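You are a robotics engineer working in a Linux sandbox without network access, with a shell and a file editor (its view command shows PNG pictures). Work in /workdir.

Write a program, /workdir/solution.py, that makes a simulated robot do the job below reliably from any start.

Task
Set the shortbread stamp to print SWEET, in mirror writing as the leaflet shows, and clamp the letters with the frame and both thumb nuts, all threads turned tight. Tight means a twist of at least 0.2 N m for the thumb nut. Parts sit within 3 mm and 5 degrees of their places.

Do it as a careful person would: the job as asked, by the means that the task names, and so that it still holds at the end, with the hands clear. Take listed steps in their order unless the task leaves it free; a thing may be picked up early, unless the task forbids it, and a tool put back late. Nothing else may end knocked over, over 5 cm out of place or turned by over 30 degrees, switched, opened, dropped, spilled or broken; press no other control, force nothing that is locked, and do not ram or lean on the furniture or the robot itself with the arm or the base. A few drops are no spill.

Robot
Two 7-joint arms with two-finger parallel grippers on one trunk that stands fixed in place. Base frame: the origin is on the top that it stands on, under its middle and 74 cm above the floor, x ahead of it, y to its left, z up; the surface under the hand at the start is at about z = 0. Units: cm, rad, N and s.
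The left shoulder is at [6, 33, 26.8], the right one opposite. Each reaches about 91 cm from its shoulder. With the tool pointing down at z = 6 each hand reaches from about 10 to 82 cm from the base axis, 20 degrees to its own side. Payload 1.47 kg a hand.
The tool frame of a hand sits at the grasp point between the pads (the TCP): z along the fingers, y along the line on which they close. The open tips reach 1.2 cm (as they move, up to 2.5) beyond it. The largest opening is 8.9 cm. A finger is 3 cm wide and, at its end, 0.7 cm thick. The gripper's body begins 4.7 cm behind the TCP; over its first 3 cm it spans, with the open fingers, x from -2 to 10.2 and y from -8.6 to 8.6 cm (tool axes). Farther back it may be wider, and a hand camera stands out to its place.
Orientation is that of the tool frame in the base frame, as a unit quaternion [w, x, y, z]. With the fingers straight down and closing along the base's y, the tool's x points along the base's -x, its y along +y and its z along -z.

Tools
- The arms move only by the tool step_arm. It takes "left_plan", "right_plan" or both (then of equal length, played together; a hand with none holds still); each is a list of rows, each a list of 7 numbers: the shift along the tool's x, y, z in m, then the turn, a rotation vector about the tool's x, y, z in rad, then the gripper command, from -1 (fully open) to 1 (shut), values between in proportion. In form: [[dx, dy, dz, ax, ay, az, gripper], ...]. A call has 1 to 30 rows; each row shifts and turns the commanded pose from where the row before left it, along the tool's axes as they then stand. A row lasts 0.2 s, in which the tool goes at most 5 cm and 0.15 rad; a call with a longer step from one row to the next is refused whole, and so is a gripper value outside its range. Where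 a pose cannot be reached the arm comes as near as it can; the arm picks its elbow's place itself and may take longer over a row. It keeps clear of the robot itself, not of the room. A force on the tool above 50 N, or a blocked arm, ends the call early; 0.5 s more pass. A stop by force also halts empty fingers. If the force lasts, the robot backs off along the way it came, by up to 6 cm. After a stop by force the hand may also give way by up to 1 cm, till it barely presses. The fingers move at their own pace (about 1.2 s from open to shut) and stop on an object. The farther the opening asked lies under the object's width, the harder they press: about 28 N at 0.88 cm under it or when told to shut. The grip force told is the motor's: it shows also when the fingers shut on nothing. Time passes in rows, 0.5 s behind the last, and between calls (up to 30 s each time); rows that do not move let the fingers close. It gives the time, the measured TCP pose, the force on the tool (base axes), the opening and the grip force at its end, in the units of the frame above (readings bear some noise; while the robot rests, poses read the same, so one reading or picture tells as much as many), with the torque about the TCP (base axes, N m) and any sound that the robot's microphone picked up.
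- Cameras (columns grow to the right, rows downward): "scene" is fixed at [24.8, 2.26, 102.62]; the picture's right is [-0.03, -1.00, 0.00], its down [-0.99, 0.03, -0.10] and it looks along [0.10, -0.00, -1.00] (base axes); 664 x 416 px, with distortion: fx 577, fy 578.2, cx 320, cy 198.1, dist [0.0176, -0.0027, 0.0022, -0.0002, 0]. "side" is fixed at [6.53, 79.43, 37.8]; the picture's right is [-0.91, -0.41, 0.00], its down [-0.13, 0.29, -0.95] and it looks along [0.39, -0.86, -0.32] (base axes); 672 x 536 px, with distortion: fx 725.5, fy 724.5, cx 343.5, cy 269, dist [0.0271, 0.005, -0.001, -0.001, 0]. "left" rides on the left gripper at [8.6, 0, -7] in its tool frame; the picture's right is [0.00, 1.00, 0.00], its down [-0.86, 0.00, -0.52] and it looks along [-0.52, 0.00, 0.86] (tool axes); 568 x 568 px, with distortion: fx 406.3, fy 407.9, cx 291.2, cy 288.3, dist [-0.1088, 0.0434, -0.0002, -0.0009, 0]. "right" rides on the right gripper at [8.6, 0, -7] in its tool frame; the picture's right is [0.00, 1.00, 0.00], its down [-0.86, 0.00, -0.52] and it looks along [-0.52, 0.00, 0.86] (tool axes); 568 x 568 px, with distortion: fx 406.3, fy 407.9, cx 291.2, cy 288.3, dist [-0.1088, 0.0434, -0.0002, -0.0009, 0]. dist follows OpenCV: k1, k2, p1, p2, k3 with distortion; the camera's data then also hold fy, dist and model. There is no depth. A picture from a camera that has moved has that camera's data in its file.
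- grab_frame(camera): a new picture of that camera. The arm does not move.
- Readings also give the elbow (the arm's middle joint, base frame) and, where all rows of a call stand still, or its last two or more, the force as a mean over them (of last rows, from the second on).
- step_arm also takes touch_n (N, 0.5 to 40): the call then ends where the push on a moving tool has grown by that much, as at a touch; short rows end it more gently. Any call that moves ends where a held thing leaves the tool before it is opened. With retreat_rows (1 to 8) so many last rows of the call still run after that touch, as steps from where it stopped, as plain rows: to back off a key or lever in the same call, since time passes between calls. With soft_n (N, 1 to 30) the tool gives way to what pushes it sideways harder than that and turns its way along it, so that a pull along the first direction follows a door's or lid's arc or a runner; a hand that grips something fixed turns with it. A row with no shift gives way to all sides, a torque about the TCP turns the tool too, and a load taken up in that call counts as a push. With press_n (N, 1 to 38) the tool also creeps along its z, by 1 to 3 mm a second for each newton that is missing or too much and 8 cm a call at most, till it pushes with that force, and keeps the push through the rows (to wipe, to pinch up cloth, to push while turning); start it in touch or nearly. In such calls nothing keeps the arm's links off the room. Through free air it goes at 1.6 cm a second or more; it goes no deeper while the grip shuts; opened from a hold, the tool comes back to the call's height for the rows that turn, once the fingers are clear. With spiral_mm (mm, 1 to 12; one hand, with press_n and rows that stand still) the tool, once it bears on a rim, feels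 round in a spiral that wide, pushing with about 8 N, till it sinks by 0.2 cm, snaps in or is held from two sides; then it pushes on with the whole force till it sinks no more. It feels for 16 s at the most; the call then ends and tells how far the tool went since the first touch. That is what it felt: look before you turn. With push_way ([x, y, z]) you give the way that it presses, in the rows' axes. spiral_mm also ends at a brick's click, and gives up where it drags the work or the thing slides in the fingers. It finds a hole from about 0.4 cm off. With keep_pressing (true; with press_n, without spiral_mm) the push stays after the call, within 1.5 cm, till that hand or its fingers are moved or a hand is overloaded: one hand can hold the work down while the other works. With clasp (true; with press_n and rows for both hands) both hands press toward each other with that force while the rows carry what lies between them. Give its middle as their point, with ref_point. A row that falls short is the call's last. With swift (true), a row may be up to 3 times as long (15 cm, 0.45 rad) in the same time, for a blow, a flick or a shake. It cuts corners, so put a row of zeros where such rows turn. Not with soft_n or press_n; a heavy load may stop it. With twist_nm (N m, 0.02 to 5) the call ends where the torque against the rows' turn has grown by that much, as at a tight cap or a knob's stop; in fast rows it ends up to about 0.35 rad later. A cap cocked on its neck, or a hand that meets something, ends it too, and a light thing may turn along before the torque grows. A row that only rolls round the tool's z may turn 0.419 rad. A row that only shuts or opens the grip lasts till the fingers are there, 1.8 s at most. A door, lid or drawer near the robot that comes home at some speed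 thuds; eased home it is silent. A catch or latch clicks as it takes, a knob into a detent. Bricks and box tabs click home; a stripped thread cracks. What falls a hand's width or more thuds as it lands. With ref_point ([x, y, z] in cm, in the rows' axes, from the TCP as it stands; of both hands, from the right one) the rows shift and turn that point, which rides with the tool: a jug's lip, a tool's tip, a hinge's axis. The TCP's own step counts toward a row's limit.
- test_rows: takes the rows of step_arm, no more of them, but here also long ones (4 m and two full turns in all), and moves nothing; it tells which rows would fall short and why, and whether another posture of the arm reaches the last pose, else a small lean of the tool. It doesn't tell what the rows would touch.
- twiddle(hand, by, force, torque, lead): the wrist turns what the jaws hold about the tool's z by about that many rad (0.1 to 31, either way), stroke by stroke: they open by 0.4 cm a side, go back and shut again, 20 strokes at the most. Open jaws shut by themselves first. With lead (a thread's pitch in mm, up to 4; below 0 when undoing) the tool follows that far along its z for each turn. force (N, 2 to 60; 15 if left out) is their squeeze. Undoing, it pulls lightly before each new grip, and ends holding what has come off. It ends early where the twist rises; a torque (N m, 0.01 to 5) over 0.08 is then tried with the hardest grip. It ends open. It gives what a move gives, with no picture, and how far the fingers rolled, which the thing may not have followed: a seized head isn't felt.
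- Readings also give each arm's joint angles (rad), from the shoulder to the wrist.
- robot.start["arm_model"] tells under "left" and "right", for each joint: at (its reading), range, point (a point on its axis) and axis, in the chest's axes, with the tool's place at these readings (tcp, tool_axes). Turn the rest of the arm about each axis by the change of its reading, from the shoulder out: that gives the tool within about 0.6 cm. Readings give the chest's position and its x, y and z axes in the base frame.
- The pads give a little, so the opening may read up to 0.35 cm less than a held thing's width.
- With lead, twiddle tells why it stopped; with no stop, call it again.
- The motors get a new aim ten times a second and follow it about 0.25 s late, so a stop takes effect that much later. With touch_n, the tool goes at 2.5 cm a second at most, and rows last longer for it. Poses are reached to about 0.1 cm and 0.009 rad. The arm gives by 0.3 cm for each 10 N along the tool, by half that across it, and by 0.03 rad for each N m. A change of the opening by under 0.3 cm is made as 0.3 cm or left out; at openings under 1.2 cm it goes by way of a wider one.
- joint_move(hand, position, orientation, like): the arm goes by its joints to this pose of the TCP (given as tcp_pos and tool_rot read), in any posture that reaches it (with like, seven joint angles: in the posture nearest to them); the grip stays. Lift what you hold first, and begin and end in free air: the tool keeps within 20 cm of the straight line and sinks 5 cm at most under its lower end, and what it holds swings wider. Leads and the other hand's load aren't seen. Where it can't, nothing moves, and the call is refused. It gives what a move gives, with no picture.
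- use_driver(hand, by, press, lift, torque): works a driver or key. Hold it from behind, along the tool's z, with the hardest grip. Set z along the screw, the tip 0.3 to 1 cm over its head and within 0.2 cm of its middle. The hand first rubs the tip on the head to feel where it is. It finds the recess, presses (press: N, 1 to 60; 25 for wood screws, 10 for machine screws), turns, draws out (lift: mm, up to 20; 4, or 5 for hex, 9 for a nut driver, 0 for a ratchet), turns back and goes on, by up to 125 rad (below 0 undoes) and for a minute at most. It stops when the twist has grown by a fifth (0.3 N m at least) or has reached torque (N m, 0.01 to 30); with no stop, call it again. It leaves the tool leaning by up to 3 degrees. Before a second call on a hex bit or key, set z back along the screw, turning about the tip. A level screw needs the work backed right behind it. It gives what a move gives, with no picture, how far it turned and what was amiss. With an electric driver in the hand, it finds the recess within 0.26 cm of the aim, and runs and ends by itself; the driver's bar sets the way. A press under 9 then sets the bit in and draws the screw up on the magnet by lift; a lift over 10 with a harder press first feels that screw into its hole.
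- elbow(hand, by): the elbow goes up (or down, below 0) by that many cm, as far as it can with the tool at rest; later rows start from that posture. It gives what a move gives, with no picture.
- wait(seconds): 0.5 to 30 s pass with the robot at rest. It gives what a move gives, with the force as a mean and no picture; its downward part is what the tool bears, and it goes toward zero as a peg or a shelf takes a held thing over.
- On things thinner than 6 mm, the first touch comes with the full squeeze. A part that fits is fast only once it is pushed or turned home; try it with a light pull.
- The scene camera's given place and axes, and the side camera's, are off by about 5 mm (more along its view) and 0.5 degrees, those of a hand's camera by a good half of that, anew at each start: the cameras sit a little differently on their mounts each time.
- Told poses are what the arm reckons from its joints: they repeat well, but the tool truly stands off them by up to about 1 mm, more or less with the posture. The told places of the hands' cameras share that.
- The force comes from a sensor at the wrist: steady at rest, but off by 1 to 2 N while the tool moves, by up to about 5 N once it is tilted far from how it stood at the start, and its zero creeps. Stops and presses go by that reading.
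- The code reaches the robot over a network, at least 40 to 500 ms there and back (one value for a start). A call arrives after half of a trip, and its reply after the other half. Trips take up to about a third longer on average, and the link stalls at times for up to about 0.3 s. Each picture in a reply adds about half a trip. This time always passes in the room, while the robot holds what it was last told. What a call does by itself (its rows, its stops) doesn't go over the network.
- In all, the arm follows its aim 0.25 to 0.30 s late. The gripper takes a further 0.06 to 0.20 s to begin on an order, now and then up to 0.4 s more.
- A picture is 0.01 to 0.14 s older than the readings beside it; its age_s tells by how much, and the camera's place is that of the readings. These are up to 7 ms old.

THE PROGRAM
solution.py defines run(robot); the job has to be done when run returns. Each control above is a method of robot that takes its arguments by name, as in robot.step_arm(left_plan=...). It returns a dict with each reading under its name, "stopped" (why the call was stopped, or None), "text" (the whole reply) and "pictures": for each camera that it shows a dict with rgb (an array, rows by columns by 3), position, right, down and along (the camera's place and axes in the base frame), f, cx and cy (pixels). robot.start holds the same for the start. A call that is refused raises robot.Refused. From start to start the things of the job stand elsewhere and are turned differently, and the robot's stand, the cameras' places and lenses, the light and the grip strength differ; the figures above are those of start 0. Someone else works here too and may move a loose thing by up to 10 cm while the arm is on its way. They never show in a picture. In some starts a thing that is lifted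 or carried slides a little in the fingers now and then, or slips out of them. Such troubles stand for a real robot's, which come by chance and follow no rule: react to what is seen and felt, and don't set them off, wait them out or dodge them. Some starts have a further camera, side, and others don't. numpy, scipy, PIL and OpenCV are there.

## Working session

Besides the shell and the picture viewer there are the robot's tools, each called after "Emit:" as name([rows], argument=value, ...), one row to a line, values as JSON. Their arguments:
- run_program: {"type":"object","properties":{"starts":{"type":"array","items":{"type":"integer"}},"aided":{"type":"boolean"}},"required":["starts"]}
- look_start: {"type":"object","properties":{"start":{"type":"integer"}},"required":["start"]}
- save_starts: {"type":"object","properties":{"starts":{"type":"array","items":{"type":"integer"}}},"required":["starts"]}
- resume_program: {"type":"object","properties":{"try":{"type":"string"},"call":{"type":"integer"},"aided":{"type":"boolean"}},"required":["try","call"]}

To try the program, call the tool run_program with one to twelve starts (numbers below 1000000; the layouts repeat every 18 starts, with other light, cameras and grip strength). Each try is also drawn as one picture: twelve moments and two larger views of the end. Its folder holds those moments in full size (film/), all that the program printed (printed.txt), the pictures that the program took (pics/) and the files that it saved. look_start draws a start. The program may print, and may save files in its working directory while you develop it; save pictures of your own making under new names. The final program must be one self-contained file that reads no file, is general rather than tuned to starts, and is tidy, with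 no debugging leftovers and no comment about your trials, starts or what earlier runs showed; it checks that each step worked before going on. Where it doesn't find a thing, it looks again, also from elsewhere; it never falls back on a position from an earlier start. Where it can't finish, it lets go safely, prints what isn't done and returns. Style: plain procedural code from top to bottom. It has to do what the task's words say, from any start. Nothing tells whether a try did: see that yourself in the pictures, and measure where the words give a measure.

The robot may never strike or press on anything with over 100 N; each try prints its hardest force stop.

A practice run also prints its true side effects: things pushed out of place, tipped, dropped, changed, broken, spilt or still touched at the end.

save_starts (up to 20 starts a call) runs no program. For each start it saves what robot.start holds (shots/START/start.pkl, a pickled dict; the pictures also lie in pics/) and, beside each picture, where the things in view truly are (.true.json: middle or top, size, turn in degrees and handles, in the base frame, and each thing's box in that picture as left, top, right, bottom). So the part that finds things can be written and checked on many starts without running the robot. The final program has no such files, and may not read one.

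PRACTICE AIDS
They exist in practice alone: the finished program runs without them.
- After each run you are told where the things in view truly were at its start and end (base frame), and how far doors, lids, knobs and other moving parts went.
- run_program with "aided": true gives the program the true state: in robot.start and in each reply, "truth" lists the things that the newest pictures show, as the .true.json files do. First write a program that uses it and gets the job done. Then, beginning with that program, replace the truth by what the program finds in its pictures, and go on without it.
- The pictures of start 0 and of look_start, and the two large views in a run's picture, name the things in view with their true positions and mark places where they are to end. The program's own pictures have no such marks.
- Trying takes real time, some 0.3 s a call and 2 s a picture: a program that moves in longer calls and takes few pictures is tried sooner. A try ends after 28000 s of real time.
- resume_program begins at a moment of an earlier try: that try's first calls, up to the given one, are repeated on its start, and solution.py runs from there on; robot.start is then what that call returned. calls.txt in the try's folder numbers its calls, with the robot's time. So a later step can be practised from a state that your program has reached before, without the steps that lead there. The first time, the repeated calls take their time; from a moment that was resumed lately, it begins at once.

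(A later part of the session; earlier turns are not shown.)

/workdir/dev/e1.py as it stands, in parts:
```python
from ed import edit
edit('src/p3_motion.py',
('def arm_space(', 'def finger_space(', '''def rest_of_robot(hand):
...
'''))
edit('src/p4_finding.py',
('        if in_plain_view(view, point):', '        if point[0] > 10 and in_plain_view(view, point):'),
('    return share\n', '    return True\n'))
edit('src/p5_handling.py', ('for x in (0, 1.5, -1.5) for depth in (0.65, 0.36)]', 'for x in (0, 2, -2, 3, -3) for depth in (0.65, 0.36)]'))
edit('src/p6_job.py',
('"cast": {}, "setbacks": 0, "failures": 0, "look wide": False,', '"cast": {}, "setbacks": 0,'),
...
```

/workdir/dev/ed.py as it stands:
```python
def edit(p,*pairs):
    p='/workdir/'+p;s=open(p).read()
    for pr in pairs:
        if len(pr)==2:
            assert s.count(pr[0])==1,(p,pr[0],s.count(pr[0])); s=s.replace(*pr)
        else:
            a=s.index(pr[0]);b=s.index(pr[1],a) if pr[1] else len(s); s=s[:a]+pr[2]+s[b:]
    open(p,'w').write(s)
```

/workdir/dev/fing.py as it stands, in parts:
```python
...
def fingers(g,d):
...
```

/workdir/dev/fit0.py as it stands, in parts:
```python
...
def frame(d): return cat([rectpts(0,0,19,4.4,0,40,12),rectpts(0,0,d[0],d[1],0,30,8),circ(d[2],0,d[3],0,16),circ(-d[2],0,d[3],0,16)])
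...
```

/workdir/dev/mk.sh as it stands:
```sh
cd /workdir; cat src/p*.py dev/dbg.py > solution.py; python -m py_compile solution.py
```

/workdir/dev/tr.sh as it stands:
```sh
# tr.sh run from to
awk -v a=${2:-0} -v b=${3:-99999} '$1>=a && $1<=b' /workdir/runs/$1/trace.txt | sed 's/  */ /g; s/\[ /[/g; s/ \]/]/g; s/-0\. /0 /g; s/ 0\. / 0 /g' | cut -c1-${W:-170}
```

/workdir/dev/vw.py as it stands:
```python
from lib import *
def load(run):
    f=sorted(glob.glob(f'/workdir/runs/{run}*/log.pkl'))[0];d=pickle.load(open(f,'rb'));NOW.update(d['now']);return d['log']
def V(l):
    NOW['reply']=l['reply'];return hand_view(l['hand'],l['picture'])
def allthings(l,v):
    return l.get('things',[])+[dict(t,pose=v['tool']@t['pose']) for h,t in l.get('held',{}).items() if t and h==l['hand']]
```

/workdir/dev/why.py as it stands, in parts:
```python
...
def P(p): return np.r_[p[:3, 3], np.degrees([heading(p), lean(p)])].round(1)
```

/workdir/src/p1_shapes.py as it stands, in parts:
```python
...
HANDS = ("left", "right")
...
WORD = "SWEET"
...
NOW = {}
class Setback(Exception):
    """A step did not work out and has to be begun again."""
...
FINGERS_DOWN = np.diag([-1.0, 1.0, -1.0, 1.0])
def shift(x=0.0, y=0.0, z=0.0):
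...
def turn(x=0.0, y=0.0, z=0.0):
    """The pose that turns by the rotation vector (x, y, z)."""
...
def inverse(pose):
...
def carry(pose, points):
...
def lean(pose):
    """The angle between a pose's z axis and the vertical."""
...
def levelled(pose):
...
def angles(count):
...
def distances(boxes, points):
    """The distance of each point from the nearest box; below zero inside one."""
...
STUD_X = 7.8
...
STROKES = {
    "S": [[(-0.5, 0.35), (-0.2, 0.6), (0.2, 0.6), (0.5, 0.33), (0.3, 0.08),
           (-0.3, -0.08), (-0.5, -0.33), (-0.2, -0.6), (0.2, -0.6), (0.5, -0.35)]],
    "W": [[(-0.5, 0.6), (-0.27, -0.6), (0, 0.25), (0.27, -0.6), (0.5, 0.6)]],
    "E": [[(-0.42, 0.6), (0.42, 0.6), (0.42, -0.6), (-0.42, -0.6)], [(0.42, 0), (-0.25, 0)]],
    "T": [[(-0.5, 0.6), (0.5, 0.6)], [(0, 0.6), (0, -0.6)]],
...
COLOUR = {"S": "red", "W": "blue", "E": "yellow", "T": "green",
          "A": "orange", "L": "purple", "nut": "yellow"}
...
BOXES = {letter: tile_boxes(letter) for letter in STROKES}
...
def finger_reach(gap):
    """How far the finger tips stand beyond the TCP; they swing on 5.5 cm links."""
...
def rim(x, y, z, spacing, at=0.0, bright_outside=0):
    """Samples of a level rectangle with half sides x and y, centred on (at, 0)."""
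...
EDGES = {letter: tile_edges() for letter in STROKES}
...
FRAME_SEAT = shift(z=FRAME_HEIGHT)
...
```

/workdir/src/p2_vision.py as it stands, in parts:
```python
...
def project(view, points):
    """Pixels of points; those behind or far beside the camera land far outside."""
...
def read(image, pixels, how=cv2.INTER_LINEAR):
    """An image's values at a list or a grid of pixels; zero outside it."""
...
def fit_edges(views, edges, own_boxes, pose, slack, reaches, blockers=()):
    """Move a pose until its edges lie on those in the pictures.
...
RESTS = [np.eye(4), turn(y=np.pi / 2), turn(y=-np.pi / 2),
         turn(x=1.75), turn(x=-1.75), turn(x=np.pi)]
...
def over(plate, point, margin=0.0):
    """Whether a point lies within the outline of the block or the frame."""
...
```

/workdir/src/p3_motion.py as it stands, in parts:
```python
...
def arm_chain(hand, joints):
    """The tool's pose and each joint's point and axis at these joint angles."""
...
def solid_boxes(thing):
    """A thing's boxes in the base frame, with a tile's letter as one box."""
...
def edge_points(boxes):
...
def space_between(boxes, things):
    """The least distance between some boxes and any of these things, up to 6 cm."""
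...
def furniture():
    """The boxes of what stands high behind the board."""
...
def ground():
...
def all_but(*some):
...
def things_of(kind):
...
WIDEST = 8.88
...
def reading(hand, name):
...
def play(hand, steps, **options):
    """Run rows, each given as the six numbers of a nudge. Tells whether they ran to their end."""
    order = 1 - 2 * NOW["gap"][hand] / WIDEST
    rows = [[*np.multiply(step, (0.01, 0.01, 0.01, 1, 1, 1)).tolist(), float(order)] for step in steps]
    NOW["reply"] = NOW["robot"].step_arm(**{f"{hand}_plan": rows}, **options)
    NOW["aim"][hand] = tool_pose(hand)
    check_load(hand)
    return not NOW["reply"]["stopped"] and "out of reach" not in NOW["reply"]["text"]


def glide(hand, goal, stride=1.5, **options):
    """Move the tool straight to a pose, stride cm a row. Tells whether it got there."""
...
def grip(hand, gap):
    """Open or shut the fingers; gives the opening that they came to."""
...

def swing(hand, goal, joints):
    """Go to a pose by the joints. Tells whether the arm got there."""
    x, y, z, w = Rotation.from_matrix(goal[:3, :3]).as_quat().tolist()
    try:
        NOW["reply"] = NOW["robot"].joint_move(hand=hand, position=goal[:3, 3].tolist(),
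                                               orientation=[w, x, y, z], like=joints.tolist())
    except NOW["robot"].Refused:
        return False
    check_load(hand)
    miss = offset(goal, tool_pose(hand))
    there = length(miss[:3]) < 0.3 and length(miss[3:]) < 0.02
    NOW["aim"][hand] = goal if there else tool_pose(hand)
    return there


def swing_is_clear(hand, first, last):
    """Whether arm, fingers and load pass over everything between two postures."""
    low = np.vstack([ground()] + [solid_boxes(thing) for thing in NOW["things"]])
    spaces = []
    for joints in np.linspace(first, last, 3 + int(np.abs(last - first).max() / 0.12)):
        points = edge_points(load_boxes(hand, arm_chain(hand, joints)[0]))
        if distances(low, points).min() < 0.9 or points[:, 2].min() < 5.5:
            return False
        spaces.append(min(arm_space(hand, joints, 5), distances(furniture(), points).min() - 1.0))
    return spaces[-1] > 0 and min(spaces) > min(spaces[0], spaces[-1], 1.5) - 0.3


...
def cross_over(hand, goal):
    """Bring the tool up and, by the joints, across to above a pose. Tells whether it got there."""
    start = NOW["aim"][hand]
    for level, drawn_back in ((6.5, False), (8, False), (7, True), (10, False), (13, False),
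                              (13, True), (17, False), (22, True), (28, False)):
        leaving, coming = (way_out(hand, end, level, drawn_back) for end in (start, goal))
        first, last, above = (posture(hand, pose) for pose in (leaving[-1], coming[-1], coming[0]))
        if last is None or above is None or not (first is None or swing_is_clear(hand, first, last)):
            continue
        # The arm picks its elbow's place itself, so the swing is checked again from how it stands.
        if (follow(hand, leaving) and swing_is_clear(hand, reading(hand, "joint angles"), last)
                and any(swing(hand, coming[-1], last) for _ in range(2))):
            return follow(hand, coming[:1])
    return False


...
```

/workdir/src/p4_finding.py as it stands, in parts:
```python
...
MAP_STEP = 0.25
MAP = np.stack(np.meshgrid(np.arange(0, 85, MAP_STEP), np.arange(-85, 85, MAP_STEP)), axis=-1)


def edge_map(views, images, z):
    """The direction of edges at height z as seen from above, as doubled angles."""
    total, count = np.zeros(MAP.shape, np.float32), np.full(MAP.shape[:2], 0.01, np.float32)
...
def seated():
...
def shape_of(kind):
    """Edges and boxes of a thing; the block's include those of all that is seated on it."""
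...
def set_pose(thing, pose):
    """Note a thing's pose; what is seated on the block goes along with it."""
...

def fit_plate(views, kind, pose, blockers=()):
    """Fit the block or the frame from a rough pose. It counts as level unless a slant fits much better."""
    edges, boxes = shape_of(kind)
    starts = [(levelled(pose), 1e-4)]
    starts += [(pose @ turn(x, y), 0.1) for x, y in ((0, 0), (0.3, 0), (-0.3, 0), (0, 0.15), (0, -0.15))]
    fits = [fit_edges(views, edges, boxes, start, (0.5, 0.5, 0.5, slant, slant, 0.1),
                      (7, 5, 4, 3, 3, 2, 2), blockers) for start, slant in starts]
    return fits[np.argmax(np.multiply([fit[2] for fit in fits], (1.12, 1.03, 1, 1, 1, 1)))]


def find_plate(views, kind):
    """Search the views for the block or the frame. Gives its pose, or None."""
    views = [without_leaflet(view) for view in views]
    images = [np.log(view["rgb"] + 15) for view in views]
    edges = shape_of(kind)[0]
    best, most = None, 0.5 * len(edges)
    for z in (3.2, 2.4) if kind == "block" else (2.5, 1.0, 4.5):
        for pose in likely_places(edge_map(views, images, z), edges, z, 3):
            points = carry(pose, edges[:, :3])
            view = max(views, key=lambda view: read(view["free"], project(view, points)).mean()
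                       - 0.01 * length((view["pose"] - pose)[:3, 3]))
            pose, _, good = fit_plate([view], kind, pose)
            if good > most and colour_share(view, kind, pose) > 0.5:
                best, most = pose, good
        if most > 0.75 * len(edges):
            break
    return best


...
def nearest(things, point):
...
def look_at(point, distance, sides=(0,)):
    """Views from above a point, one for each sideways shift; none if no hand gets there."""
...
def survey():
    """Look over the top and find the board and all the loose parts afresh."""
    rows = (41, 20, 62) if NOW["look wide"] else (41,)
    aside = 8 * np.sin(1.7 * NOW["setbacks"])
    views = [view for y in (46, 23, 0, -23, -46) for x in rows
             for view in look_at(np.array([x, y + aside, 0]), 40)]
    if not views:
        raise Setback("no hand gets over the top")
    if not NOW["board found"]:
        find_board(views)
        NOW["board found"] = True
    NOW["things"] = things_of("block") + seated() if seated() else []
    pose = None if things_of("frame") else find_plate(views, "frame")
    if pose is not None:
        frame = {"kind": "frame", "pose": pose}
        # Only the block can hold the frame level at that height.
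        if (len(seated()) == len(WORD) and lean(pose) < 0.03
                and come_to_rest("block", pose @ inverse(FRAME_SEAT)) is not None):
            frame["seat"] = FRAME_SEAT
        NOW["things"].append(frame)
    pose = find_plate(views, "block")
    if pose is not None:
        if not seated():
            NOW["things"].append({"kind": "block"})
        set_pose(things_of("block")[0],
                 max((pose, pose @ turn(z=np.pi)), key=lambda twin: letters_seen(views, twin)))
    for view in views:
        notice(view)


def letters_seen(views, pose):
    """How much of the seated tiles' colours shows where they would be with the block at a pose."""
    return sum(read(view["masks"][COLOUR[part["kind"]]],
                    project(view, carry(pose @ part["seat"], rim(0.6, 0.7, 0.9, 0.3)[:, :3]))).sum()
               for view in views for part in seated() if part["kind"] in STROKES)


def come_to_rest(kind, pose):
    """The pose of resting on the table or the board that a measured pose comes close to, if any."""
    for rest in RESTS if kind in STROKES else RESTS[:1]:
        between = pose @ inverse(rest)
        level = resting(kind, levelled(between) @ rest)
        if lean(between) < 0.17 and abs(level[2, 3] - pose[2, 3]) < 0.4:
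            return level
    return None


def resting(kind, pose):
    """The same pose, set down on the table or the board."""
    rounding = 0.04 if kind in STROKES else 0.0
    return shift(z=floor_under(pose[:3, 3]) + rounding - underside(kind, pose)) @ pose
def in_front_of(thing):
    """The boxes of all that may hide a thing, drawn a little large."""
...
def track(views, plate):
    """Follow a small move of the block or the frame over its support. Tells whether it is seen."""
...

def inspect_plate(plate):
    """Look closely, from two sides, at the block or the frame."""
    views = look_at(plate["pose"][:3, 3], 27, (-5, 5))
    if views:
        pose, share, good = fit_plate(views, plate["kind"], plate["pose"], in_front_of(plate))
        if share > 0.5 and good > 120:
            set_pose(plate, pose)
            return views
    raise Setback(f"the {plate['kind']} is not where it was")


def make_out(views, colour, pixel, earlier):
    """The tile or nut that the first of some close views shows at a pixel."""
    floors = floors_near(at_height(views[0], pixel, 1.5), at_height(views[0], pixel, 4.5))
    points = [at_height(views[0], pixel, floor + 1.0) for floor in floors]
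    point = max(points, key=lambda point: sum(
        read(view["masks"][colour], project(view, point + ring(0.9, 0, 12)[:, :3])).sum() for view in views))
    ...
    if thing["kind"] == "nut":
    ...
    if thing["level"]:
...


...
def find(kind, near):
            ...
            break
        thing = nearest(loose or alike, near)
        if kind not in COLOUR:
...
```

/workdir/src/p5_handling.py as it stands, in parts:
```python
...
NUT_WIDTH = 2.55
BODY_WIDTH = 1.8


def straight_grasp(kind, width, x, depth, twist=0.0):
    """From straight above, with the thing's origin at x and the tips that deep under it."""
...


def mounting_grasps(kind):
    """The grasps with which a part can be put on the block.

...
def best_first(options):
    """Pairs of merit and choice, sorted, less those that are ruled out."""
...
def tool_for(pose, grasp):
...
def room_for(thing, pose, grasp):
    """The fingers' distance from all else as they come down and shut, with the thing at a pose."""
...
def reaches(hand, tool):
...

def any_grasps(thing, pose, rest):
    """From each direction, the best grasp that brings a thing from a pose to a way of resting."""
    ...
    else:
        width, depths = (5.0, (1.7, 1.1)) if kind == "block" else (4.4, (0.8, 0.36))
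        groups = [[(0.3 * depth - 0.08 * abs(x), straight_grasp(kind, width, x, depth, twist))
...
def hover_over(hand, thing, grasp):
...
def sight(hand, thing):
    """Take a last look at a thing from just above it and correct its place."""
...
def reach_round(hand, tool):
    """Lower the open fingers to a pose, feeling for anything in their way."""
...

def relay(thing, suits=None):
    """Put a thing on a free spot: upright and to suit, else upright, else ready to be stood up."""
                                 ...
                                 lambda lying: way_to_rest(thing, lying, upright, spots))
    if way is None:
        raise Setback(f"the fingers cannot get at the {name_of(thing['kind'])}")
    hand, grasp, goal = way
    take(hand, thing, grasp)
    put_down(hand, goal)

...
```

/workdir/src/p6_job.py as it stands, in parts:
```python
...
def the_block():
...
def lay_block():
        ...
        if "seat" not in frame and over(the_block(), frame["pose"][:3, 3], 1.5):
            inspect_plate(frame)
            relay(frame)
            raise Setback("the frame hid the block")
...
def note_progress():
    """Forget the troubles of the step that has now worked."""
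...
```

```bash
cd /workdir/dev; W=260 sh tr.sh 018_start554 | tail -42; cat > t30.py <<'E'
from why import *
log=load('018_start554'); note_progress()
for i,l in enumerate(log[105:],105):
    print(i,l['tag'],l['hand'],[(t['centre'],t['tilt']) for t in l['truth'] if 'nut' in t['name']])
E
python t30.py | cut -c1-200 | head -30
```

```text
1517.3 track #108 True 1 [-0.02 0 0 0 0. -0.19]
1529.1 feel_in True [0.01 -0.02 -0.16 0.03 0.13 -0.32]
1547.5 inspect_plate #110 frame [28.14 7.8 2.86 -90.19 0.]
1547.5 find #110 frame [28.1 7.8 2.9 -90.2 0.] 0.00 None [-0.07 -0.09 -0.02]
1558.5 find #112 nut [39.4 5.3 1.4 -90.1 0.] 0.07 True 
1574.6 sight #113 [0. 0.05 0 0. 0 0.]
1582.4 > ['take'] step_arm stopped in row 6 (right hand): the held thing left the tool
1584.4 SETBACK take the nut slipped out of the fingers
1626.4 survey #118 block [28.2 7.8 2.4 -90.2 0.] 0.00; nut [38. 13.6 1.4 -6.2 0.] 0.05; L [44.4 43.5 2.2 1.4 0.] 0.07; A [35.8 49.1 2.2 -91.4 0.] 0.27; nut [39.4 5.3 1.4 -6.1 0.] 0.02
1650.5 inspect_plate #120 block [28.14 7.85 2.34 -90.17 0.]
1661.1 find #122 nut [39.4 5.3 1.4 -90.1 0.] 0.07 True 
1678.8 sight #123 [0.01 0.03 0 0 0 -0.]
1687.0 > ['take'] step_arm stopped in row 5 (right hand): the held thing left the tool
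1689.2 SETBACK take the nut slipped out of the fingers
1745.7 survey #128 block [28.2 7.9 2.4 -90.1 0.] 0.00; nut [38. 13.6 1.4 0.1 0.] 0.03; L [44.4 43.4 2.2 0.8 0.] 0.07; A [35.9 49. 2.2 -91.1 0.] 0.29; nut [39.4 5.3 1.4 0.7 0.] 0.02
1769.3 inspect_plate #130 block [28.14 7.85 2.41 -90.17 0.]
1780.0 find #132 nut [39.4 5.2 1.4 -90.1 0.] 0.07 True 
1797.4 sight #133 [0 0.06 0 0. 0 0.]
1808.0 take right nut gap 2.44 23.8 [0. 0 2.22] q7 -2.293
1809.5 > ['line_up'] joint_move stopped (right hand): the held thing left the tool
1811.7 SETBACK insert/line_up the nut slipped out of the fingers
1862.2 survey #138 block [28.2 7.9 2.4 -90.1 0.] 0.00; L [44.4 43.4 2.2 -1.1 0.] 0.06; A [35.8 48.9 2.2 -91.4 0.] 0.19; nut [37.9 13.6 1.4 8.8 0.] 0.02; E [28.8 1. 3. -170.4 0.] 0.14
1889.3 inspect_plate #140 block [28.15 7.84 2.42 -90.16 0.]
1899.6 find #142 nut [37.9 13.5 1.4 -90.1 0.] 0.07 True 
1916.5 sight #143 [0.01 0.03 0 0. 0 -0.]
1926.5 take right nut gap 2.52 19.9 [0. 0 2.22] q7 -2.672
1933.2 check_hold #144 [0.02 0 0.03 0.1 0.09 0.]
1933.2 track #144 True 1 [-0.05 0.02 -0.01 0 0 -0.02]
1937.6 feel_in False [0 -0.02 -1.84 0.09 0.26 0.03]
1937.6 SETBACK insert the nut did not find its seat
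1945.6 check_hold #145 [0 0 0 0. 0.02 -0.]
1956.9 put_down right [41.31 11.94 1.35 -0.09 0.]
2010.2 survey #150 block [28.2 7.8 2.4 -90.1 0.] 0.00; L [44.4 43.4 2.2 -0.8 0.] 0.05; A [35.8 49. 2.2 -91.5 0.] 0.22; nut [41.3 12. 1.4 2.2 0.] 0.02; E [28.7 -0.5 1. -7.5 100.3] 0.15; E [28.7 1.8 2.9 -168.3 0.] 0.15
2038.7 inspect_plate #152 block [28.16 7.86 2.41 -90.14 0.]
2048.2 find #154 nut [41.3 11.9 1.4 -90.1 0.] 0.04 True 
2066.6 sight #155 [0.01 0.03 0 0. 0 -0.]
2076.5 take right nut gap 2.44 21.2 [0. 0 2.22] q7 -2.724
2083.3 check_hold #156 [-0.01 0 0.05 0.03 0.81 -0.]
2083.3 track #156 True 1 [-0.02 -0.01 -0.02 0 0 -0.02]
2087.9 feel_in False [-0.06 0.02 -1.86 0.2 -0.07 -0.17]
2087.9 SETBACK insert the nut did not find its seat
2087.9 real 2285 cpu 314
105 find/inspect_plate right [([37.9, 13.6, 1.4], 0), ([39.4, 5.4, 1.4], 0)]
106 find/inspect_plate right [([37.9, 13.6, 1.4], 0), ([39.4, 5.4, 1.4], 0)]
107 take/sight right [([37.9, 13.6, 1.4], 0), ([39.4, 5.4, 1.4], 0)]
108 insert/line_up right [([37.9, 13.6, 1.4], 0), ([39.4, 5.4, 1.4], 0)]
109 find/inspect_plate left [([37.9, 13.6, 1.4], 0), ([39.4, 5.4, 1.4], 0)]
110 find/inspect_plate left [([37.9, 13.6, 1.4], 0), ([39.4, 5.4, 1.4], 0)]
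111 find/inspect left [([37.9, 13.6, 1.4], 0), ([39.4, 5.4, 1.4], 0)]
112 find/inspect left [([37.9, 13.6, 1.4], 0), ([39.4, 5.4, 1.4], 0)]
113 take/sight right [([37.9, 13.6, 1.4], 0), ([39.4, 5.4, 1.4], 0)]
114 survey left [([37.9, 13.6, 1.4], 0), ([39.4, 5.3, 1.4], 0)]
115 survey left [([37.9, 13.6, 1.4], 0), ([39.4, 5.3, 1.4], 0)]
116 survey right [([37.9, 13.6, 1.4], 0), ([39.4, 5.3, 1.4], 0)]
117 survey right [([37.9, 13.6, 1.4], 0), ([39.4, 5.3, 1.4], 0)]
118 survey right [([37.9, 13.6, 1.4], 0), ([39.4, 5.3, 1.4], 0)]
119 lay_block/inspect_plate left [([37.9, 13.6, 1.4], 0), ([39.4, 5.3, 1.4], 0)]
120 lay_block/inspect_plate left [([37.9, 13.6, 1.4], 0), ([39.4, 5.3, 1.4], 0)]
121 find/inspect left [([37.9, 13.6, 1.4], 0), ([39.4, 5.3, 1.4], 0)]
122 find/inspect left [([37.9, 13.6, 1.4], 0), ([39.4, 5.3, 1.4], 0)]
123 take/sight right [([37.9, 13.6, 1.4], 0), ([39.4, 5.3, 1.4], 0)]
124 survey left [([37.9, 13.6, 1.4], 0), ([39.3, 5.3, 1.4], 0)]
125 survey left [([37.9, 13.6, 1.4], 0), ([39.3, 5.3, 1.4], 0)]
126 survey right [([37.9, 13.6, 1.4], 0), ([39.3, 5.3, 1.4], 0)]
127 survey right [([37.9, 13.6, 1.4], 0), ([39.3, 5.3, 1.4], 0)]
128 survey right [([37.9, 13.6, 1.4], 0), ([39.3, 5.3, 1.4], 0)]
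129 lay_block/inspect_plate left [([37.9, 13.6, 1.4], 0), ([39.3, 5.3, 1.4], 0)]
130 lay_block/inspect_plate left [([37.9, 13.6, 1.4], 0), ([39.3, 5.3, 1.4], 0)]
131 find/inspect left [([37.9, 13.6, 1.4], 0), ([39.3, 5.3, 1.4], 0)]
132 find/inspect left [([37.9, 13.6, 1.4], 0), ([39.3, 5.3, 1.4], 0)]
133 take/sight right [([37.9, 13.6, 1.4], 0), ([39.3, 5.3, 1.4], 0)]
134 survey left [([37.9, 13.6, 1.4], 0), ([29.3, 0.6, 4.1], 90)]
```

```bash
cd /workdir/dev; cp -r ../src /workdir/dev/src_018; cat rs.py; cat > e4.py <<'E'
from ed import edit
edit('src/p3_motion.py',
('''    order = 1 - 2 * NOW["gap"][hand] / WIDEST
''','''    order = 1 - 2 * max(NOW["gap"][hand], 0) / WIDEST
'''),
('''def swing(hand, goal, joints):
    """Go to a pose by the joints. Tells whether the arm got there."""
''','''def move_joints(hand, goal, joints):
    """Go to a pose by the joints. Tells whether the arm got there."""
'''),
('''def swing_is_clear(''','''def swing(hand, goal, last):
    """Go by the joints at once or, where that is refused, in four parts. Tells whether the arm got there."""
    for parts in (1, 4):
        stops = np.linspace(reading(hand, "joint angles"), last, parts + 1)[1:-1]
        if (all(move_joints(hand, arm_chain(hand, joints)[0], joints) for joints in stops)
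                and move_joints(hand, goal, last)):
            return True
    return False


def swing_is_clear('''),
('''                and any(swing(hand, coming[-1], last) for _ in range(2))):''','''                and swing(hand, coming[-1], last)):'''),
)
edit('src/p4_finding.py',
('''def find_plate(''','''def fit_leaning(views, pose, blockers):
    """Fit the frame from a rough pose as it may lean on something, however steeply."""
    starts = itertools.product(np.linspace(-1.5, 1.5, 5), (0, -1), np.linspace(-1.5, 1.5, 11))
    return max((fit_edges(views, EDGES["frame"], BOXES["frame"], levelled(pose) @ shift(0, y, z) @ turn(x=angle),
                          (0.5, 0.5, 0.5, 0.1, 0.1, 0.1), PLATE_REACHES, blockers) for y, z, angle in starts),
               key=lambda fit: fit[2])


def find_plate('''),
('''                      (7, 5, 4, 3, 3, 2, 2), blockers) for start''','''                      PLATE_REACHES, blockers) for start'''),
('''axis=-1)


def edge_map''','''axis=-1)
PLATE_REACHES = (7, 5, 4, 3, 3, 2, 2)


def edge_map'''),
('''        frame = {"kind": "frame", "pose": pose}
''','''    pose = find_plate(views, "block")''','''        NOW["things"].append({"kind": "frame", "pose": pose})
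        if round_the_letters(views, pose):
            NOW["things"][-1]["seat"] = FRAME_SEAT
'''),
('''def letters_seen(''','''def come_to_rest''','''def letters_seen(views, pose):
    """The share of the seated tiles that shows where they would be with the block at a pose."""
    seen = expected = 0.0
    for view, part in itertools.product(views, seated()):
        if part["kind"] in STROKES:
            pixels = project(view, carry(pose @ part["seat"], rim(0.6, 0.7, 0.9, 0.3)[:, :3]))
            free = read(view["free"], pixels)
            seen += free @ read(view["masks"][COLOUR[part["kind"]]], pixels)
            expected += free.sum()
    return seen / (expected + 1)


def round_the_letters(views, pose):
    """Whether the frame, seen at this pose, lies flat on the block with the whole word in its window."""
    block = pose @ inverse(FRAME_SEAT)
    return (len(seated()) == len(WORD) and lean(pose) < 0.03 and come_to_rest("block", block) is not None
            and max(letters_seen(views, block @ turn(z=angle)) for angle in angles(2)) > 0.4)


'''),
('''        if share > 0.5 and good > 120:
''','''        if share < 0.85 and plate["kind"] == "frame":
            pose, share, good = max((pose, share, 1.12 * good), fit_leaning(views, pose, in_front_of(plate)),
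                                    key=lambda fit: fit[2])
        if share > 0.5 and good > 120:
'''),
('''        thing = nearest(loose or alike, near)''','''        thing = nearest(loose + alike, near)'''),
)
edit('src/p5_handling.py',
('''def straight_grasp(''','''def mounting_grasps''','''def straight_grasp(kind, width, x, depth, twist=0.0, y=0.0):
    """From straight above, with the thing's origin at x and y and the tips that deep under it."""
    pose = shift(x, y, finger_reach(width) - depth) @ FINGERS_DOWN @ turn(z=twist)
    return {"kind": kind, "pose": pose, "width": width}


'''),
('''def any_grasps(''','''def plate_grasps(kind):
    """Groups of grasps with their merits: across a plate, or across a bar beside the frame's window."""
    if kind == "block":
        spans, depths = [(0, 5.0, 4.5)], (1.7, 1.1)
    else:
        spans, depths = [(0, 4.4, 4.5), (1.6, 1.2, 1.5), (-1.6, 1.2, 1.5)], (0.8, 0.36)
    return [[(0.3 * depth - 0.08 * abs(x) - 0.2 * abs(y), straight_grasp(kind, width, x, depth, twist, y))
             for depth in depths]
            for y, width, far in spans for x in np.arange(-far, far + 1, 1.5) for twist in angles(2)]


def any_grasps('''),
('''        width, depths = (5.0''','''    least = ''','''        groups = plate_grasps(kind)
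'''),
('''def relay(''','''def drag_away(block, thing):
    """Draw the block by a stud away from a thing that lies or leans too close to it for the fingers."""
    side = -np.sign(carry(inverse(block["pose"]), thing["pose"][:3, 3])[1])
    rated = []
    for angle in angles(12):
        move = shift(5 * np.cos(angle), 5 * np.sin(angle))
        boxes = move @ shift(z=0.4) @ solid_boxes(block)
        if (distances(np.vstack([ground(), furniture()]), edge_points(boxes)).min() > 0
                and space_between(boxes, all_but(block, thing, *seated())) > 1):
            rated.append((space_between(boxes, [thing]), move))
    grasps = [straight_grasp("block", STUD_WIDTH, 0.7 * side * sign, -0.65, sign * np.pi / 2, y)
              for sign in (-1, 1) for y in (-STUD_X, STUD_X)]
    for (_, move), grasp, hand in itertools.product(best_first(rated)[:3], grasps, HANDS):
        tool = tool_for(block["pose"], grasp)
        if room_for(block, block["pose"], grasp) > 0.1 and reaches(hand, tool) and reaches(hand, move @ tool):
            hover_over(hand, block, grasp)
            sight(hand, block)
            reach_round(hand, tool_for(block["pose"], grasp))
            grip(hand, 0)
            glide(hand, move @ NOW["aim"][hand], 0.4, touch_n=10)
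            return


def relay('''),
('''    if way is None:
        raise Setback(f"the fingers cannot''','''    if way is None:
        for block in things_of("block"):
            if not over(block, pose[:3, 3]) and space_between(solid_boxes(thing), [block]) < 2.5:
                drag_away(block, thing)
        raise Setback(f"the fingers cannot'''),
('''BODY_WIDTH = 1.8
''','''BODY_WIDTH = 1.8
STUD_WIDTH = 0.6
'''),
)
E
python e4.py; cat > t32.py <<'E'
from why import *
import lib
log=load('018_start566'); note_progress()
l=log[57];views=[V(l),V(log[58])];NOW['things']=l['things'];NOW['held']=l['held'];p=things_of('frame')[0];b=things_of('block')[0]
lib.look_at=lambda *a:views
inspect_plate(p);print(P(p['pose']),P(b['pose']))
print(fit_plate(views,'block',b['pose'],in_front_of(b))[1:],P(fit_plate(views,'block',b['pose'],in_front_of(b))[0]))
print(track(views,b),P(b['pose']))
print(fit_plate(views,'block',b['pose'],in_front_of(b))[1:],P(fit_plate(views,'block',b['pose'],in_front_of(b))[0]))
side = -np.sign(carry(inverse(b["pose"]), p["pose"][:3, 3])[1])
for sign in (-1,1):
  for y in(-7.8,7.8):
    g=straight_grasp("block", STUD_WIDTH, 0.7 * side * sign, -0.65, sign * np.pi / 2, y);T=tool_for(b['pose'],g)
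    print(P(T),room_for(b,b['pose'],g),[reaches(h,T) for h in HANDS])
print(any_grasps(p,p['pose'],RESTS[0]))
E
python t32.py
```

```text
import sys,glob,pickle
f=sorted(glob.glob(f'/workdir/runs/{sys.argv[1]}*/log.pkl'))[0];d=pickle.load(open(f,'rb'));i=int(sys.argv[2]);l=d['log'][i]
n=dict(d['now'],things=l['things'],held=l['held']);n['look wide']=False;n['setbacks']=0
pickle.dump(n,open('/workdir/dev/resume.pkl','wb'))
print(f,[x for x in open(f.replace('log.pkl','calls.txt')) if 'grab_frame' in x][i],l['tag'])
[ 36.    6.4   2.  -90.3  59.2] [ 32.1   7.9   2.2 -90.2   0. ]
(0.8895522388059701, 298) [ 32.6   7.9   2.3 -91.2   0. ]
True [ 32.6   7.9   2.3 -91.2   0. ]
(0.8865671641791045, 297) [ 32.6   7.9   2.3 -91.2   0. ]
[ 33.4  15.6   5.4 178.8 180. ] -0.1633053564602704 [np.True_, np.True_]
[ 33.1   0.    5.4 178.8 180. ] -0.15723548163564155 [np.True_, np.True_]
[ 33.1   0.    5.4  -1.2 180. ] -0.15723548163564155 [np.True_, np.True_]
[ 33.4  15.6   5.4  -1.2 180. ] -0.1633053564602704 [np.True_, np.True_]
[]
```

```bash
cd /workdir/dev; cat > e5.py <<'E'
from ed import edit
edit('src/p4_finding.py',
('''def fit_plate(''','''def find_plate(''','''def fit_plate(views, kind, pose, blockers=()):
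    """Fit the block or the frame from a rough pose. It counts as level unless a slant fits much better."""
    edges, boxes = shape_of(kind)
    slants = [turn(x, y) for x, y in ((0, 0), (0.3, 0), (-0.3, 0), (0, 0.15), (0, -0.15))]
    if kind == "frame" and (len(views) > 1 or NOW["look wide"]):
        slants += [shift(0, y, z) @ turn(x=angle) for y in np.linspace(-1.5, 1.5, 5)
                   for z in (0, -1) for angle in np.linspace(-1.5, 1.5, 11)]
    starts = [(levelled(pose), 1e-4)] + [(pose @ slant, 0.1) for slant in slants]
    fits = [fit_edges(views, edges, boxes, start, (0.5, 0.5, 0.5, tilt, tilt, 0.1),
                      (7, 5, 4, 3, 3, 2, 2), blockers) for start, tilt in starts]
    merits = np.array([fit[2] for fit in fits], float)
    merits[:2] *= 1.12, 1.03
    return fits[merits.argmax()]


'''),
('''PLATE_REACHES = (7, 5, 4, 3, 3, 2, 2)
''',''),
('''        if share < 0.85 and plate''','''        if share > 0.5 and good''',''),
)
edit('src/p5_handling.py',('STUD_WIDTH, 0.7 * side','STUD_WIDTH, 0.7 * side'),('side = -np.sign','side = np.sign'))
edit('src/p6_job.py',('''            inspect_plate(frame)
''','''            track(inspect_plate(frame), the_block())
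'''))
E
python e5.py; sed -i 's/side = -np/side = np/' t32.py; python t32.py
cat > t33.py <<'E'
from why import *
import lib
# letters_seen values in all logged surveys with 5+ seated
for f in sorted(glob.glob('/workdir/runs/01[678]*/log.pkl')):
    run=f.split('/')[-2];d=pickle.load(open(f,'rb'));NOW.update(d['now']);L=d['log'];note_progress()
    for k,g in itertools.groupby(range(len(L)),lambda i:L[i]['tag']=='survey'):
        g=list(g)[:15]
        if not k: continue
        NOW['things']=L[g[0]]['things']
        if len(seated())<5: continue
        n=len(seated())
        NOW['things']=[t for t in NOW['things'] if t['kind']=='block' or ('seat' in t and t['kind'] in STROKES)]
        views=[V(L[i]) for i in g];NOW['held']=dict.fromkeys(HANDS)
        pose=find_plate(views,'frame');tr=[t for i in g for t in L[i]['truth'] if 'frame' in t['name']][-1]
        if pose is None: print(run,g[0],n,'none',tr['centre'],tr['tilt']);continue
        b=pose@inverse(FRAME_SEAT)
        print(run,g[0],n,P(pose),tr['centre'],tr['tilt'],[round(float(letters_seen(views,b@turn(z=a))),2) for a in angles(2)],round_the_letters(views,pose),flush=True)
E
timeout 550 python t33.py | sed 's/  */ /g'
```

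```text
[ 36.    6.4   2.1 -90.3  59.2] [ 32.1   7.9   2.2 -90.2   0. ]
(0.8892215568862275, 297) [ 32.6   7.9   2.3 -91.2   0. ]
True [ 32.6   7.9   2.3 -91.2   0. ]
(0.8892215568862275, 297) [ 32.6   7.9   2.3 -91.2   0. ]
[ 32.   15.7   5.4 178.8 180. ] 0.8590520055081655 [np.True_, np.True_]
[ 31.7   0.1   5.4 178.8 180. ] 0.9399999999999991 [np.True_, np.True_]
[ 31.7   0.1   5.4  -1.2 180. ] 0.9399999999999987 [np.True_, np.True_]
[ 32.   15.7   5.4  -1.2 180. ] 0.8590520055081655 [np.True_, np.True_]
[]
016_start0 105 5 [ 40.4 -1.7 1.3 -94.8 0. ] [40.5, -1.7, 1.1] 0 [0.0, 0.0] False
016_start0 120 5 [ 40.4 -1.8 1.3 -95. 0. ] [40.5, -1.7, 1.1] 0 [0.0, 0.0] False
016_start0 134 5 [ 33.4 -1. 0.5 -89.9 0. ] [33.6, -1.0, 0.3] 0 [0.0, 0.0] False
016_start2 50 6 [ 42.6 9.7 3.6 -90.3 0. ] [42.5, 9.8, 3.5] 0 [0.71, 0.15] True
016_start3 89 5 [ 44. -0.7 4.1 -153.7 34.5] [44.0, -0.5, 4.2] 36 [0.04, 0.0] False
016_start397 64 6 [ 40.2 16.1 3.6 -90. 0. ] [40.2, 16.1, 3.5] 0 [0.74, 0.17] True
017_start545 48 5 [ 40.9 16.3 3.8 -89.9 0. ] [41.0, 16.3, 3.5] 0 [0.7, 0.15] True
017_start545 56 5 [ 41. 16.4 3.7 -89.9 0. ] [41.0, 16.3, 3.5] 0 [0.72, 0.17] True
017_start549 54 6 [ 37.1 14.7 3.7 -89.8 0. ] [37.3, 14.8, 3.5] 0 [0.63, 0.11] True
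017_start557 54 6 [ 40.2 -22. 3.6 -89.7 0. ] [40.3, -22.0, 3.5] 0 [0.79, 0.17] True
017_start557 67 6 none [32.9, -17.8, 2.4] 90
017_start557 74 6 none [32.9, -17.8, 2.4] 90
018_start545 78 6 [ 40.2 16. 3.8 -89.8 0. ] [40.3, 16.0, 3.5] 0 [0.71, 0.17] True
018_start554 114 6 [ 28.1 7.8 2.8 -90.3 0. ] [28.1, 7.9, 2.7] 0 [0.66, 0.14] True
018_start554 124 6 [ 28.2 7.9 2.9 -90.1 0. ] [28.1, 7.9, 2.7] 0 [0.69, 0.15] True
018_start554 134 6 [ 28.2 7.9 2.9 -90.1 0. ] [28.1, 7.9, 2.7] 0 [0.66, 0.11] True
018_start554 146 6 [ 28.2 7.8 2.8 -90.1 0. ] [28.1, 7.9, 2.7] 0 [0.69, 0.15] True
018_start557 78 6 [ 40.2 -22. 3.7 -89.9 0. ] [40.3, -22.0, 3.5] 0 [0.76, 0.16] True
018_start557 101 7 [ 40.2 -21.9 3.6 -89.9 0. ] [40.3, -21.9, 3.5] 0 [0.77, 0.18] True
018_start557 115 7 [ 40.2 -21.9 3.6 -90. 0. ] [40.3, -21.9, 3.5] 0 [0.76, 0.16] True
018_start566 52 5 [ 35.2 6.3 2.9 -90. 2.7] [35.9, 6.4, 2.0] 58 [0.0, 0.0] False
018_start566 59 5 [ 36.4 6.4 2.8 -90.4 0. ] [35.9, 6.4, 2.0] 58 [0.01, 0.01] False
018_start566 71 6 none [36.1, 6.4, 2.1] 65
018_start566 79 6 none [36.1, 6.4, 2.1] 65
018_start573 63 7 [ 33.5 3.9 2.9 -90.8 0. ] [33.5, 4.0, 2.7] 0 [0.63, 0.13] True
018_start573 73 7 [ 33.5 3.9 2.8 -91.2 0. ] [33.5, 4.0, 2.7] 0 [0.7, 0.15] True
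```

```bash
cd /workdir/dev; sh mk.sh; python rs.py 018_start566 52
```

```text
/workdir/runs/018_start566/log.pkl 274 633.7 s grab_frame
 survey
```

Emit:
resume_program(try="018_start566", call=274, aided=true)

```text
start 566: the program ran to its end; ended at 1700 s after 434 calls; force stops 0; side effects: none; picture: runs/020_start566/film.png
truly, at the start (base frame, cm): stamp block middle [36.2, 11.2, 2.7], turned 5.0 degrees; red letter tile middle [34.2, 24.9, 1.4], turned -124.0 degrees; blue letter tile middle [34.2, 47.2, 1.4], turned -113.0 degrees; yellow letter tile middle [49.9, 49.2, 2.2], turned 5.0 degrees; yellow letter tile middle [41.1, 21.8, 2.2], turned -160.0 degrees; green letter tile middle [32.3, 30.6, 1.4], turned -160.0 degrees; letter frame middle [49.5, -1.5, 2.3], turned -90.0 degrees; thumb nut middle [45.8, 19.7, 1.4], turned -40.0 degrees; thumb nut middle [43.2, -11.7, 1.4], turned -166.0 degrees; purple letter tile middle [49.3, 43.5, 2.2], turned 0.0 degrees; orange letter tile middle [40.8, 49.0, 2.2], turned -90.0 degrees; stamp leaflet middle [62.9, 20.0, 13.3], turned -90.0 degrees; teal work board middle [45.3, 20.0, 1.0], turned -90.0 degrees
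truly, at the end (base frame, cm): stamp block middle [42.0, 5.7, 2.8], turned -91.0 degrees; red letter tile middle [42.0, 9.7, 3.8], turned 90.0 degrees; blue letter tile middle [42.0, 7.7, 3.8], turned 90.0 degrees; yellow letter tile middle [42.0, 3.8, 3.8], turned 90.0 degrees; yellow letter tile middle [42.0, 5.7, 3.8], turned 89.0 degrees; green letter tile middle [42.0, 1.8, 3.8], turned 90.0 degrees; letter frame middle [42.0, 5.7, 3.4], turned 89.0 degrees; thumb nut middle [42.1, 13.5, 4.2], turned -45.0 degrees; thumb nut middle [41.9, -2.0, 4.2], turned -171.0 degrees; orange letter tile middle [40.8, 49.0, 2.2], turned -90.0 degrees; purple letter tile middle [49.3, 43.5, 2.2], turned 0.0 degrees
Looking again: the fingers cannot get at the frame.
Looking again: the fingers cannot get at the frame.
Looking again: the fingers cannot get at the frame.
Looking again: the frame slipped out of the fingers.
The stamp is set to print SWEET; the frame is on and both nuts are tight.
```

```bash
cd /workdir/dev; W=190 sh tr.sh 020_start566 | head -50; python rs.py 018_start554 134
```

```text
686.3 survey #4 block [32.3 7.9 2.3 -90.9 14.9] 0.00; frame [35.1 6.4 0.8 -91.1 20.8] 0.00; nut [45.7 19.7 1.4 12. 0.] 0.04; L [49.2 43.4 2.2 1. 0.] 0.04; A [40.7 48.9 2.2 -89.6 0.] 0.11; nu
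714.9 inspect_plate #6 frame [36.04 6.38 0.7 -90.35 56.99]
714.9 track #6 True 1 [0.02 0.19 0 0 0 0.36]
714.9 SETBACK lay_block/relay the fingers cannot get at the frame
765.5 survey #11 block [32.3 8. 2.5 -89.4 17.] 0.00; frame [35.2 6.3 1.3 -90.2 23.9] 0.00; L [49.2 43.4 2.2 0.4 0.] 0.06; A [40.7 48.9 2.2 -92.6 0.] 0.13; nut [45.7 19.6 1.4 -2.9 0.] 0.02; n
795.8 inspect_plate #13 frame [35.98 6.32 2.06 -90.27 59.14]
795.8 track #13 False 0 [0. 0 0 0 0 -0.]
795.8 SETBACK lay_block/relay the fingers cannot get at the frame
845.0 survey #18 block [32.4 7.8 2.3 -92.7 0.] 0.00; frame [35.2 6.3 2.9 -89.6 11.4] 0.00; L [49.3 43.4 2.2 0.4 0.] 0.05; A [40.7 49. 2.2 -89.2 0.] 0.14; nut [45.7 19.7 1.4 -5.1 0.] 0.04; nu
876.5 inspect_plate #20 frame [35.97 6.38 2.08 -90.26 59.26]
876.5 track #20 True 1 [-0.03 0.24 0 0 0 1.57]
892.0 track #21 True 1 [0.04 0.06 -0.01 0 0 -0.2]
892.0 sight #21 [0.04 0.06 -0.01 0 0 -0.2]
902.4 SETBACK lay_block/relay the fingers cannot get at the frame
940.9 survey #26 block [29.4 8. 2.4 -78.2 0.] 0.00; frame [35.4 6.3 1.7 -90.1 39.2] 0.00; nut [45.7 19.6 1.4 -6.2 0.] 0.02; L [49.2 43.4 2.2 2.2 0.] 0.09; A [40.7 49. 2.2 -89.8 0.] 0.19; nut
964.3 inspect_plate #28 block [29.46 7.99 2.38 -78.23 0.]
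978.8 track #29 True 1 [-0.01 0.08 -0.03 0 0. 0.01]
978.8 sight #29 [-0.01 0.08 -0.03 0 0. 0.01]
987.4 take left block gap 4.99 26.4 [-4.5 0 0.59] q7 2.503
996.5 check_hold #30 [0.02 -0.01 -0.04 0.24 0.57 -0.12]
1006.1 put_down left [42.13 5.86 3.2 89.95 0.]
1016.2 inspect_plate #32 block [42.09 5.81 3.15 90.07 0.]
1023.9 inspect_plate #34 frame [34.71 6.33 0.49 -90. 0.]
1023.9 find #34 frame [34.7 6.3 0.5 -90. 0.] 0.00 None 
1045.6 track #35 True 1 [0. 0.03 -0.03 0 0 0.01]
1045.6 sight #35 [0. 0.03 -0.03 0 0 0.01]
1054.6 take left frame gap 1.21 27.9 [0. 1.6 2.16] q7 2.347
1056.2 > ['put_down'] joint_move stopped (left hand): the held thing left the tool
1058.5 SETBACK relay/put_down the frame slipped out of the fingers
1107.3 survey #40 block [42.1 5.8 3.2 90. 0.] 0.00; frame [33.3 7. 0.8 -107.3 0.] 0.00; L [49.2 43.4 2.2 0 0.] 0.04; A [40.7 48.9 2.2 -91.4 0.] 0.12; nut [45.7 19.6 1.4 5.3 0.] 0.03; nut [43
1131.2 inspect_plate #42 block [42.09 5.82 3.14 90.06 0.]
1139.6 inspect_plate #44 frame [33.39 6.93 0.76 -107.6 0.]
1139.6 find #44 frame [33.4 6.9 0.8 -107.6 0.] 0.00 None 
1158.9 track #45 True 1 [0. 0.04 -0.01 0 0. 0.12]
1158.9 sight #45 [0. 0.04 -0.01 0 0. 0.12]
1167.7 take left frame gap 4.4 23.9 [2. 0 1.72] q7 2.079
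1174.8 check_hold #46 [0.01 0.04 -0.1 0.22 0.27 -0.18]
1174.8 track #46 True 1 [-0.01 -0.02 -0.01 0 0. 0.]
1185.7 feel_in True [0.01 0 0.04 0.18 0.02 0.08]
1198.4 inspect_plate #48 frame [42.08 5.76 3.64 90.06 0.]
1198.4 find #48 frame [42.1 5.8 3.6 90.1 0.] 0.00 None [-0.03 -0.05 -0.06]
1211.2 find #50 nut [45.7 19.6 1.4 -90. 0.] 0.04 True 
1227.5 sight #51 [-0.03 0.05 0 0 0. -0.]
1235.7 take left nut gap 2.55 24.6 [0. 0 2.22] q7 2.412
1240.5 check_hold #52 [-0.02 0 0.02 -0.02 1.06 0.]
1240.5 track #52 True 1 [-0.02 -0.01 -0.01 0 0. -0.06]
1247.2 feel_in True [0.05 0 0.01 -0.03 0.29 0.16]
1247.2 > ['insert'] step_arm pressed
1267.2 track #54 True 1 [-0.07 0.01 -0.01 0 0. 0.16]
1267.2 find #54 nut [42.1 13.5 4.8 -90.1 1.3] 0.06 False [0. -0.06 0.53]
/workdir/runs/018_start554/log.pkl 692 1825.5 s grab_frame
 survey
```

View /workdir/runs/020_start566/film.png

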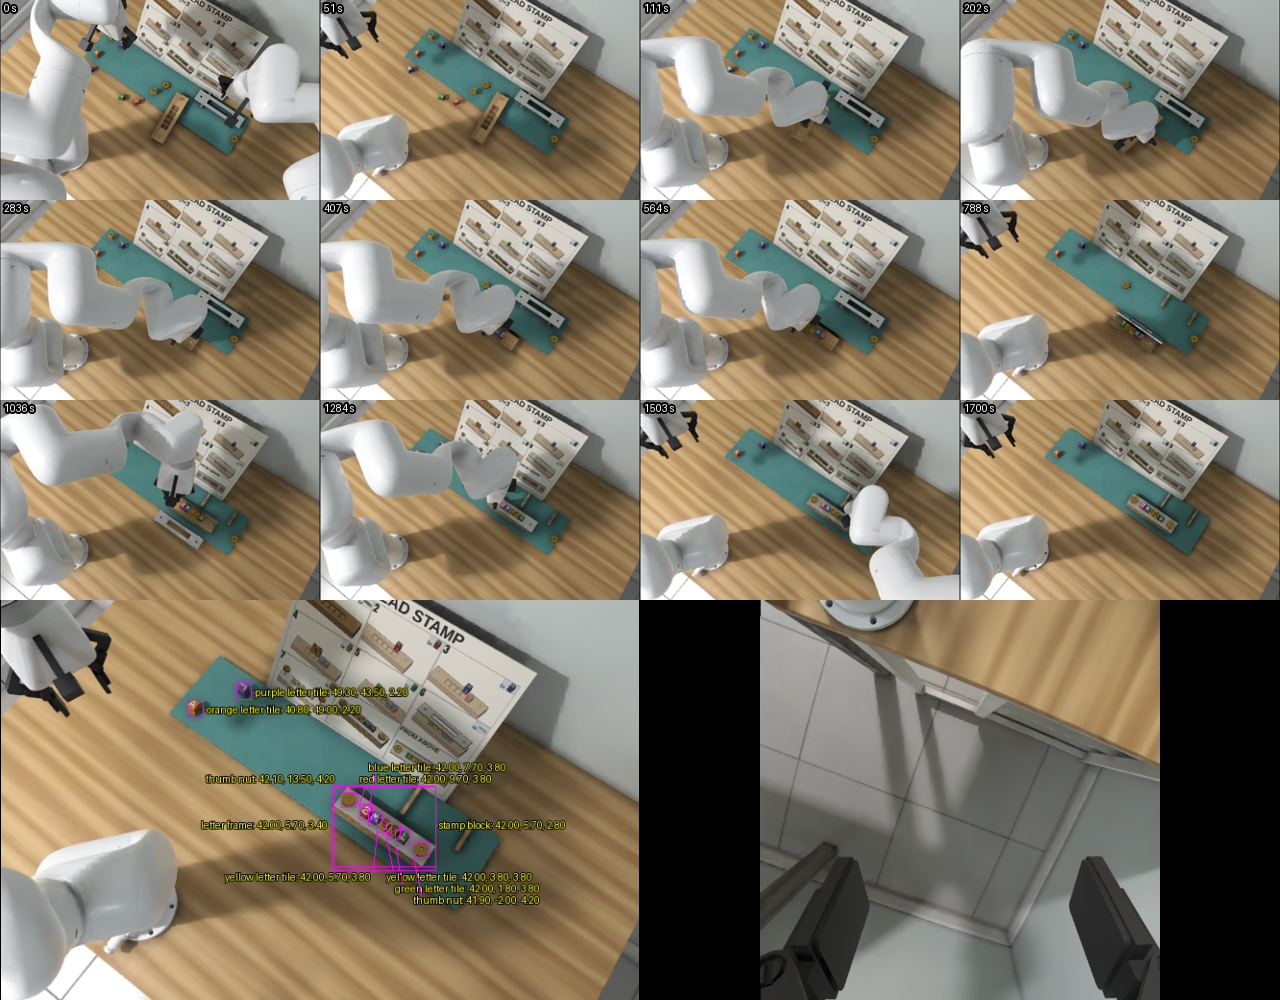

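```bash
cd /workdir/dev; cat > e6.py <<'E'
from ed import edit
edit('src/p4_finding.py',
('for z in (0, -1) for angle','for z in (-1, 0, 1) for angle'),
('''def inspect_plate(''','''def make_out(''','''def refit(views, plate):
    """Correct the pose of the block or the frame by close views. Tells whether it is seen."""
    pose, share, good = fit_plate(views, plate["kind"], plate["pose"], in_front_of(plate))
    if share < 0.5 or good < 120:
        return False
    set_pose(plate, pose)
    return True


def inspect_plate(plate):
    """Look closely, from two sides, at the block or the frame. Gives the views."""
    views = look_at(plate["pose"][:3, 3], 27, (-5, 5))
    if not (views and refit(views, plate)):
        raise Setback(f"the {plate['kind']} is not where it was")
    return views


'''))
edit('src/p6_job.py',('track(inspect_plate(frame), the_block())','refit(inspect_plate(frame), the_block())'))
E
python e6.py; sh mk.sh
```

```text
(no output)
```

Emit:
resume_program(try="018_start554", call=692, aided=true)

```text
start 554: the program ran to its end; ended at 1977 s after 63 calls; force stops 0; side effects: stamp s is still touched; stamp frame is still touched; picture: runs/021_start554/film.png
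truly, at the start (base frame, cm): stamp block middle [30.8, 18.4, 2.5], turned -85.0 degrees; red letter tile middle [27.5, 39.1, 1.4], turned -140.0 degrees; blue letter tile middle [41.0, 50.6, 2.2], turned -132.0 degrees; yellow letter tile middle [27.4, 43.8, 1.4], turned -126.0 degrees; yellow letter tile middle [28.7, 41.4, 0.8], turned 174.0 degrees; green letter tile middle [38.7, 24.1, 2.2], turned -126.0 degrees; letter frame middle [44.5, -1.5, 2.3], turned -90.0 degrees; thumb nut middle [37.9, 13.6, 1.4], turned 129.0 degrees; thumb nut middle [39.4, 5.4, 1.4], turned -172.0 degrees; stamp leaflet middle [57.9, 20.0, 13.3], turned -90.0 degrees; teal work board middle [40.3, 20.0, 1.0], turned -90.0 degrees
truly, at the end (base frame, cm): stamp block middle [37.2, 30.3, 2.8], turned -91.0 degrees; red letter tile middle [37.3, 34.1, 3.8], turned 89.0 degrees; blue letter tile middle [37.1, 32.2, 3.9], turned 89.0 degrees; yellow letter tile middle [37.5, 28.3, 4.1], turned 89.0 degrees; yellow letter tile middle [37.2, 30.2, 3.8], turned 89.0 degrees; green letter tile middle [35.4, 26.0, 4.0], turned -12.0 degrees; letter frame middle [35.4, 34.1, 5.7], turned 90.0 degrees; thumb nut middle [37.9, 13.6, 1.4], turned 129.0 degrees; thumb nut middle [45.1, -36.9, 1.2], turned -83.0 degrees; purple letter tile middle [44.3, 43.5, 2.2], turned 0.0 degrees; orange letter tile middle [35.8, 49.0, 2.2], turned -90.0 degrees; teal work board middle [40.3, 20.0, 1.0], turned -90.0 degrees; stamp leaflet middle [57.9, 20.0, 13.3], turned -90.0 degrees
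Looking again: something is in the way on the free spot.
Looking again: something is in the way on the free spot.
Looking again: something is in the way on the free spot.
Looking again: something is in the way on the free spot.
Looking again: something is in the way on the free spot.
dev: enough
```

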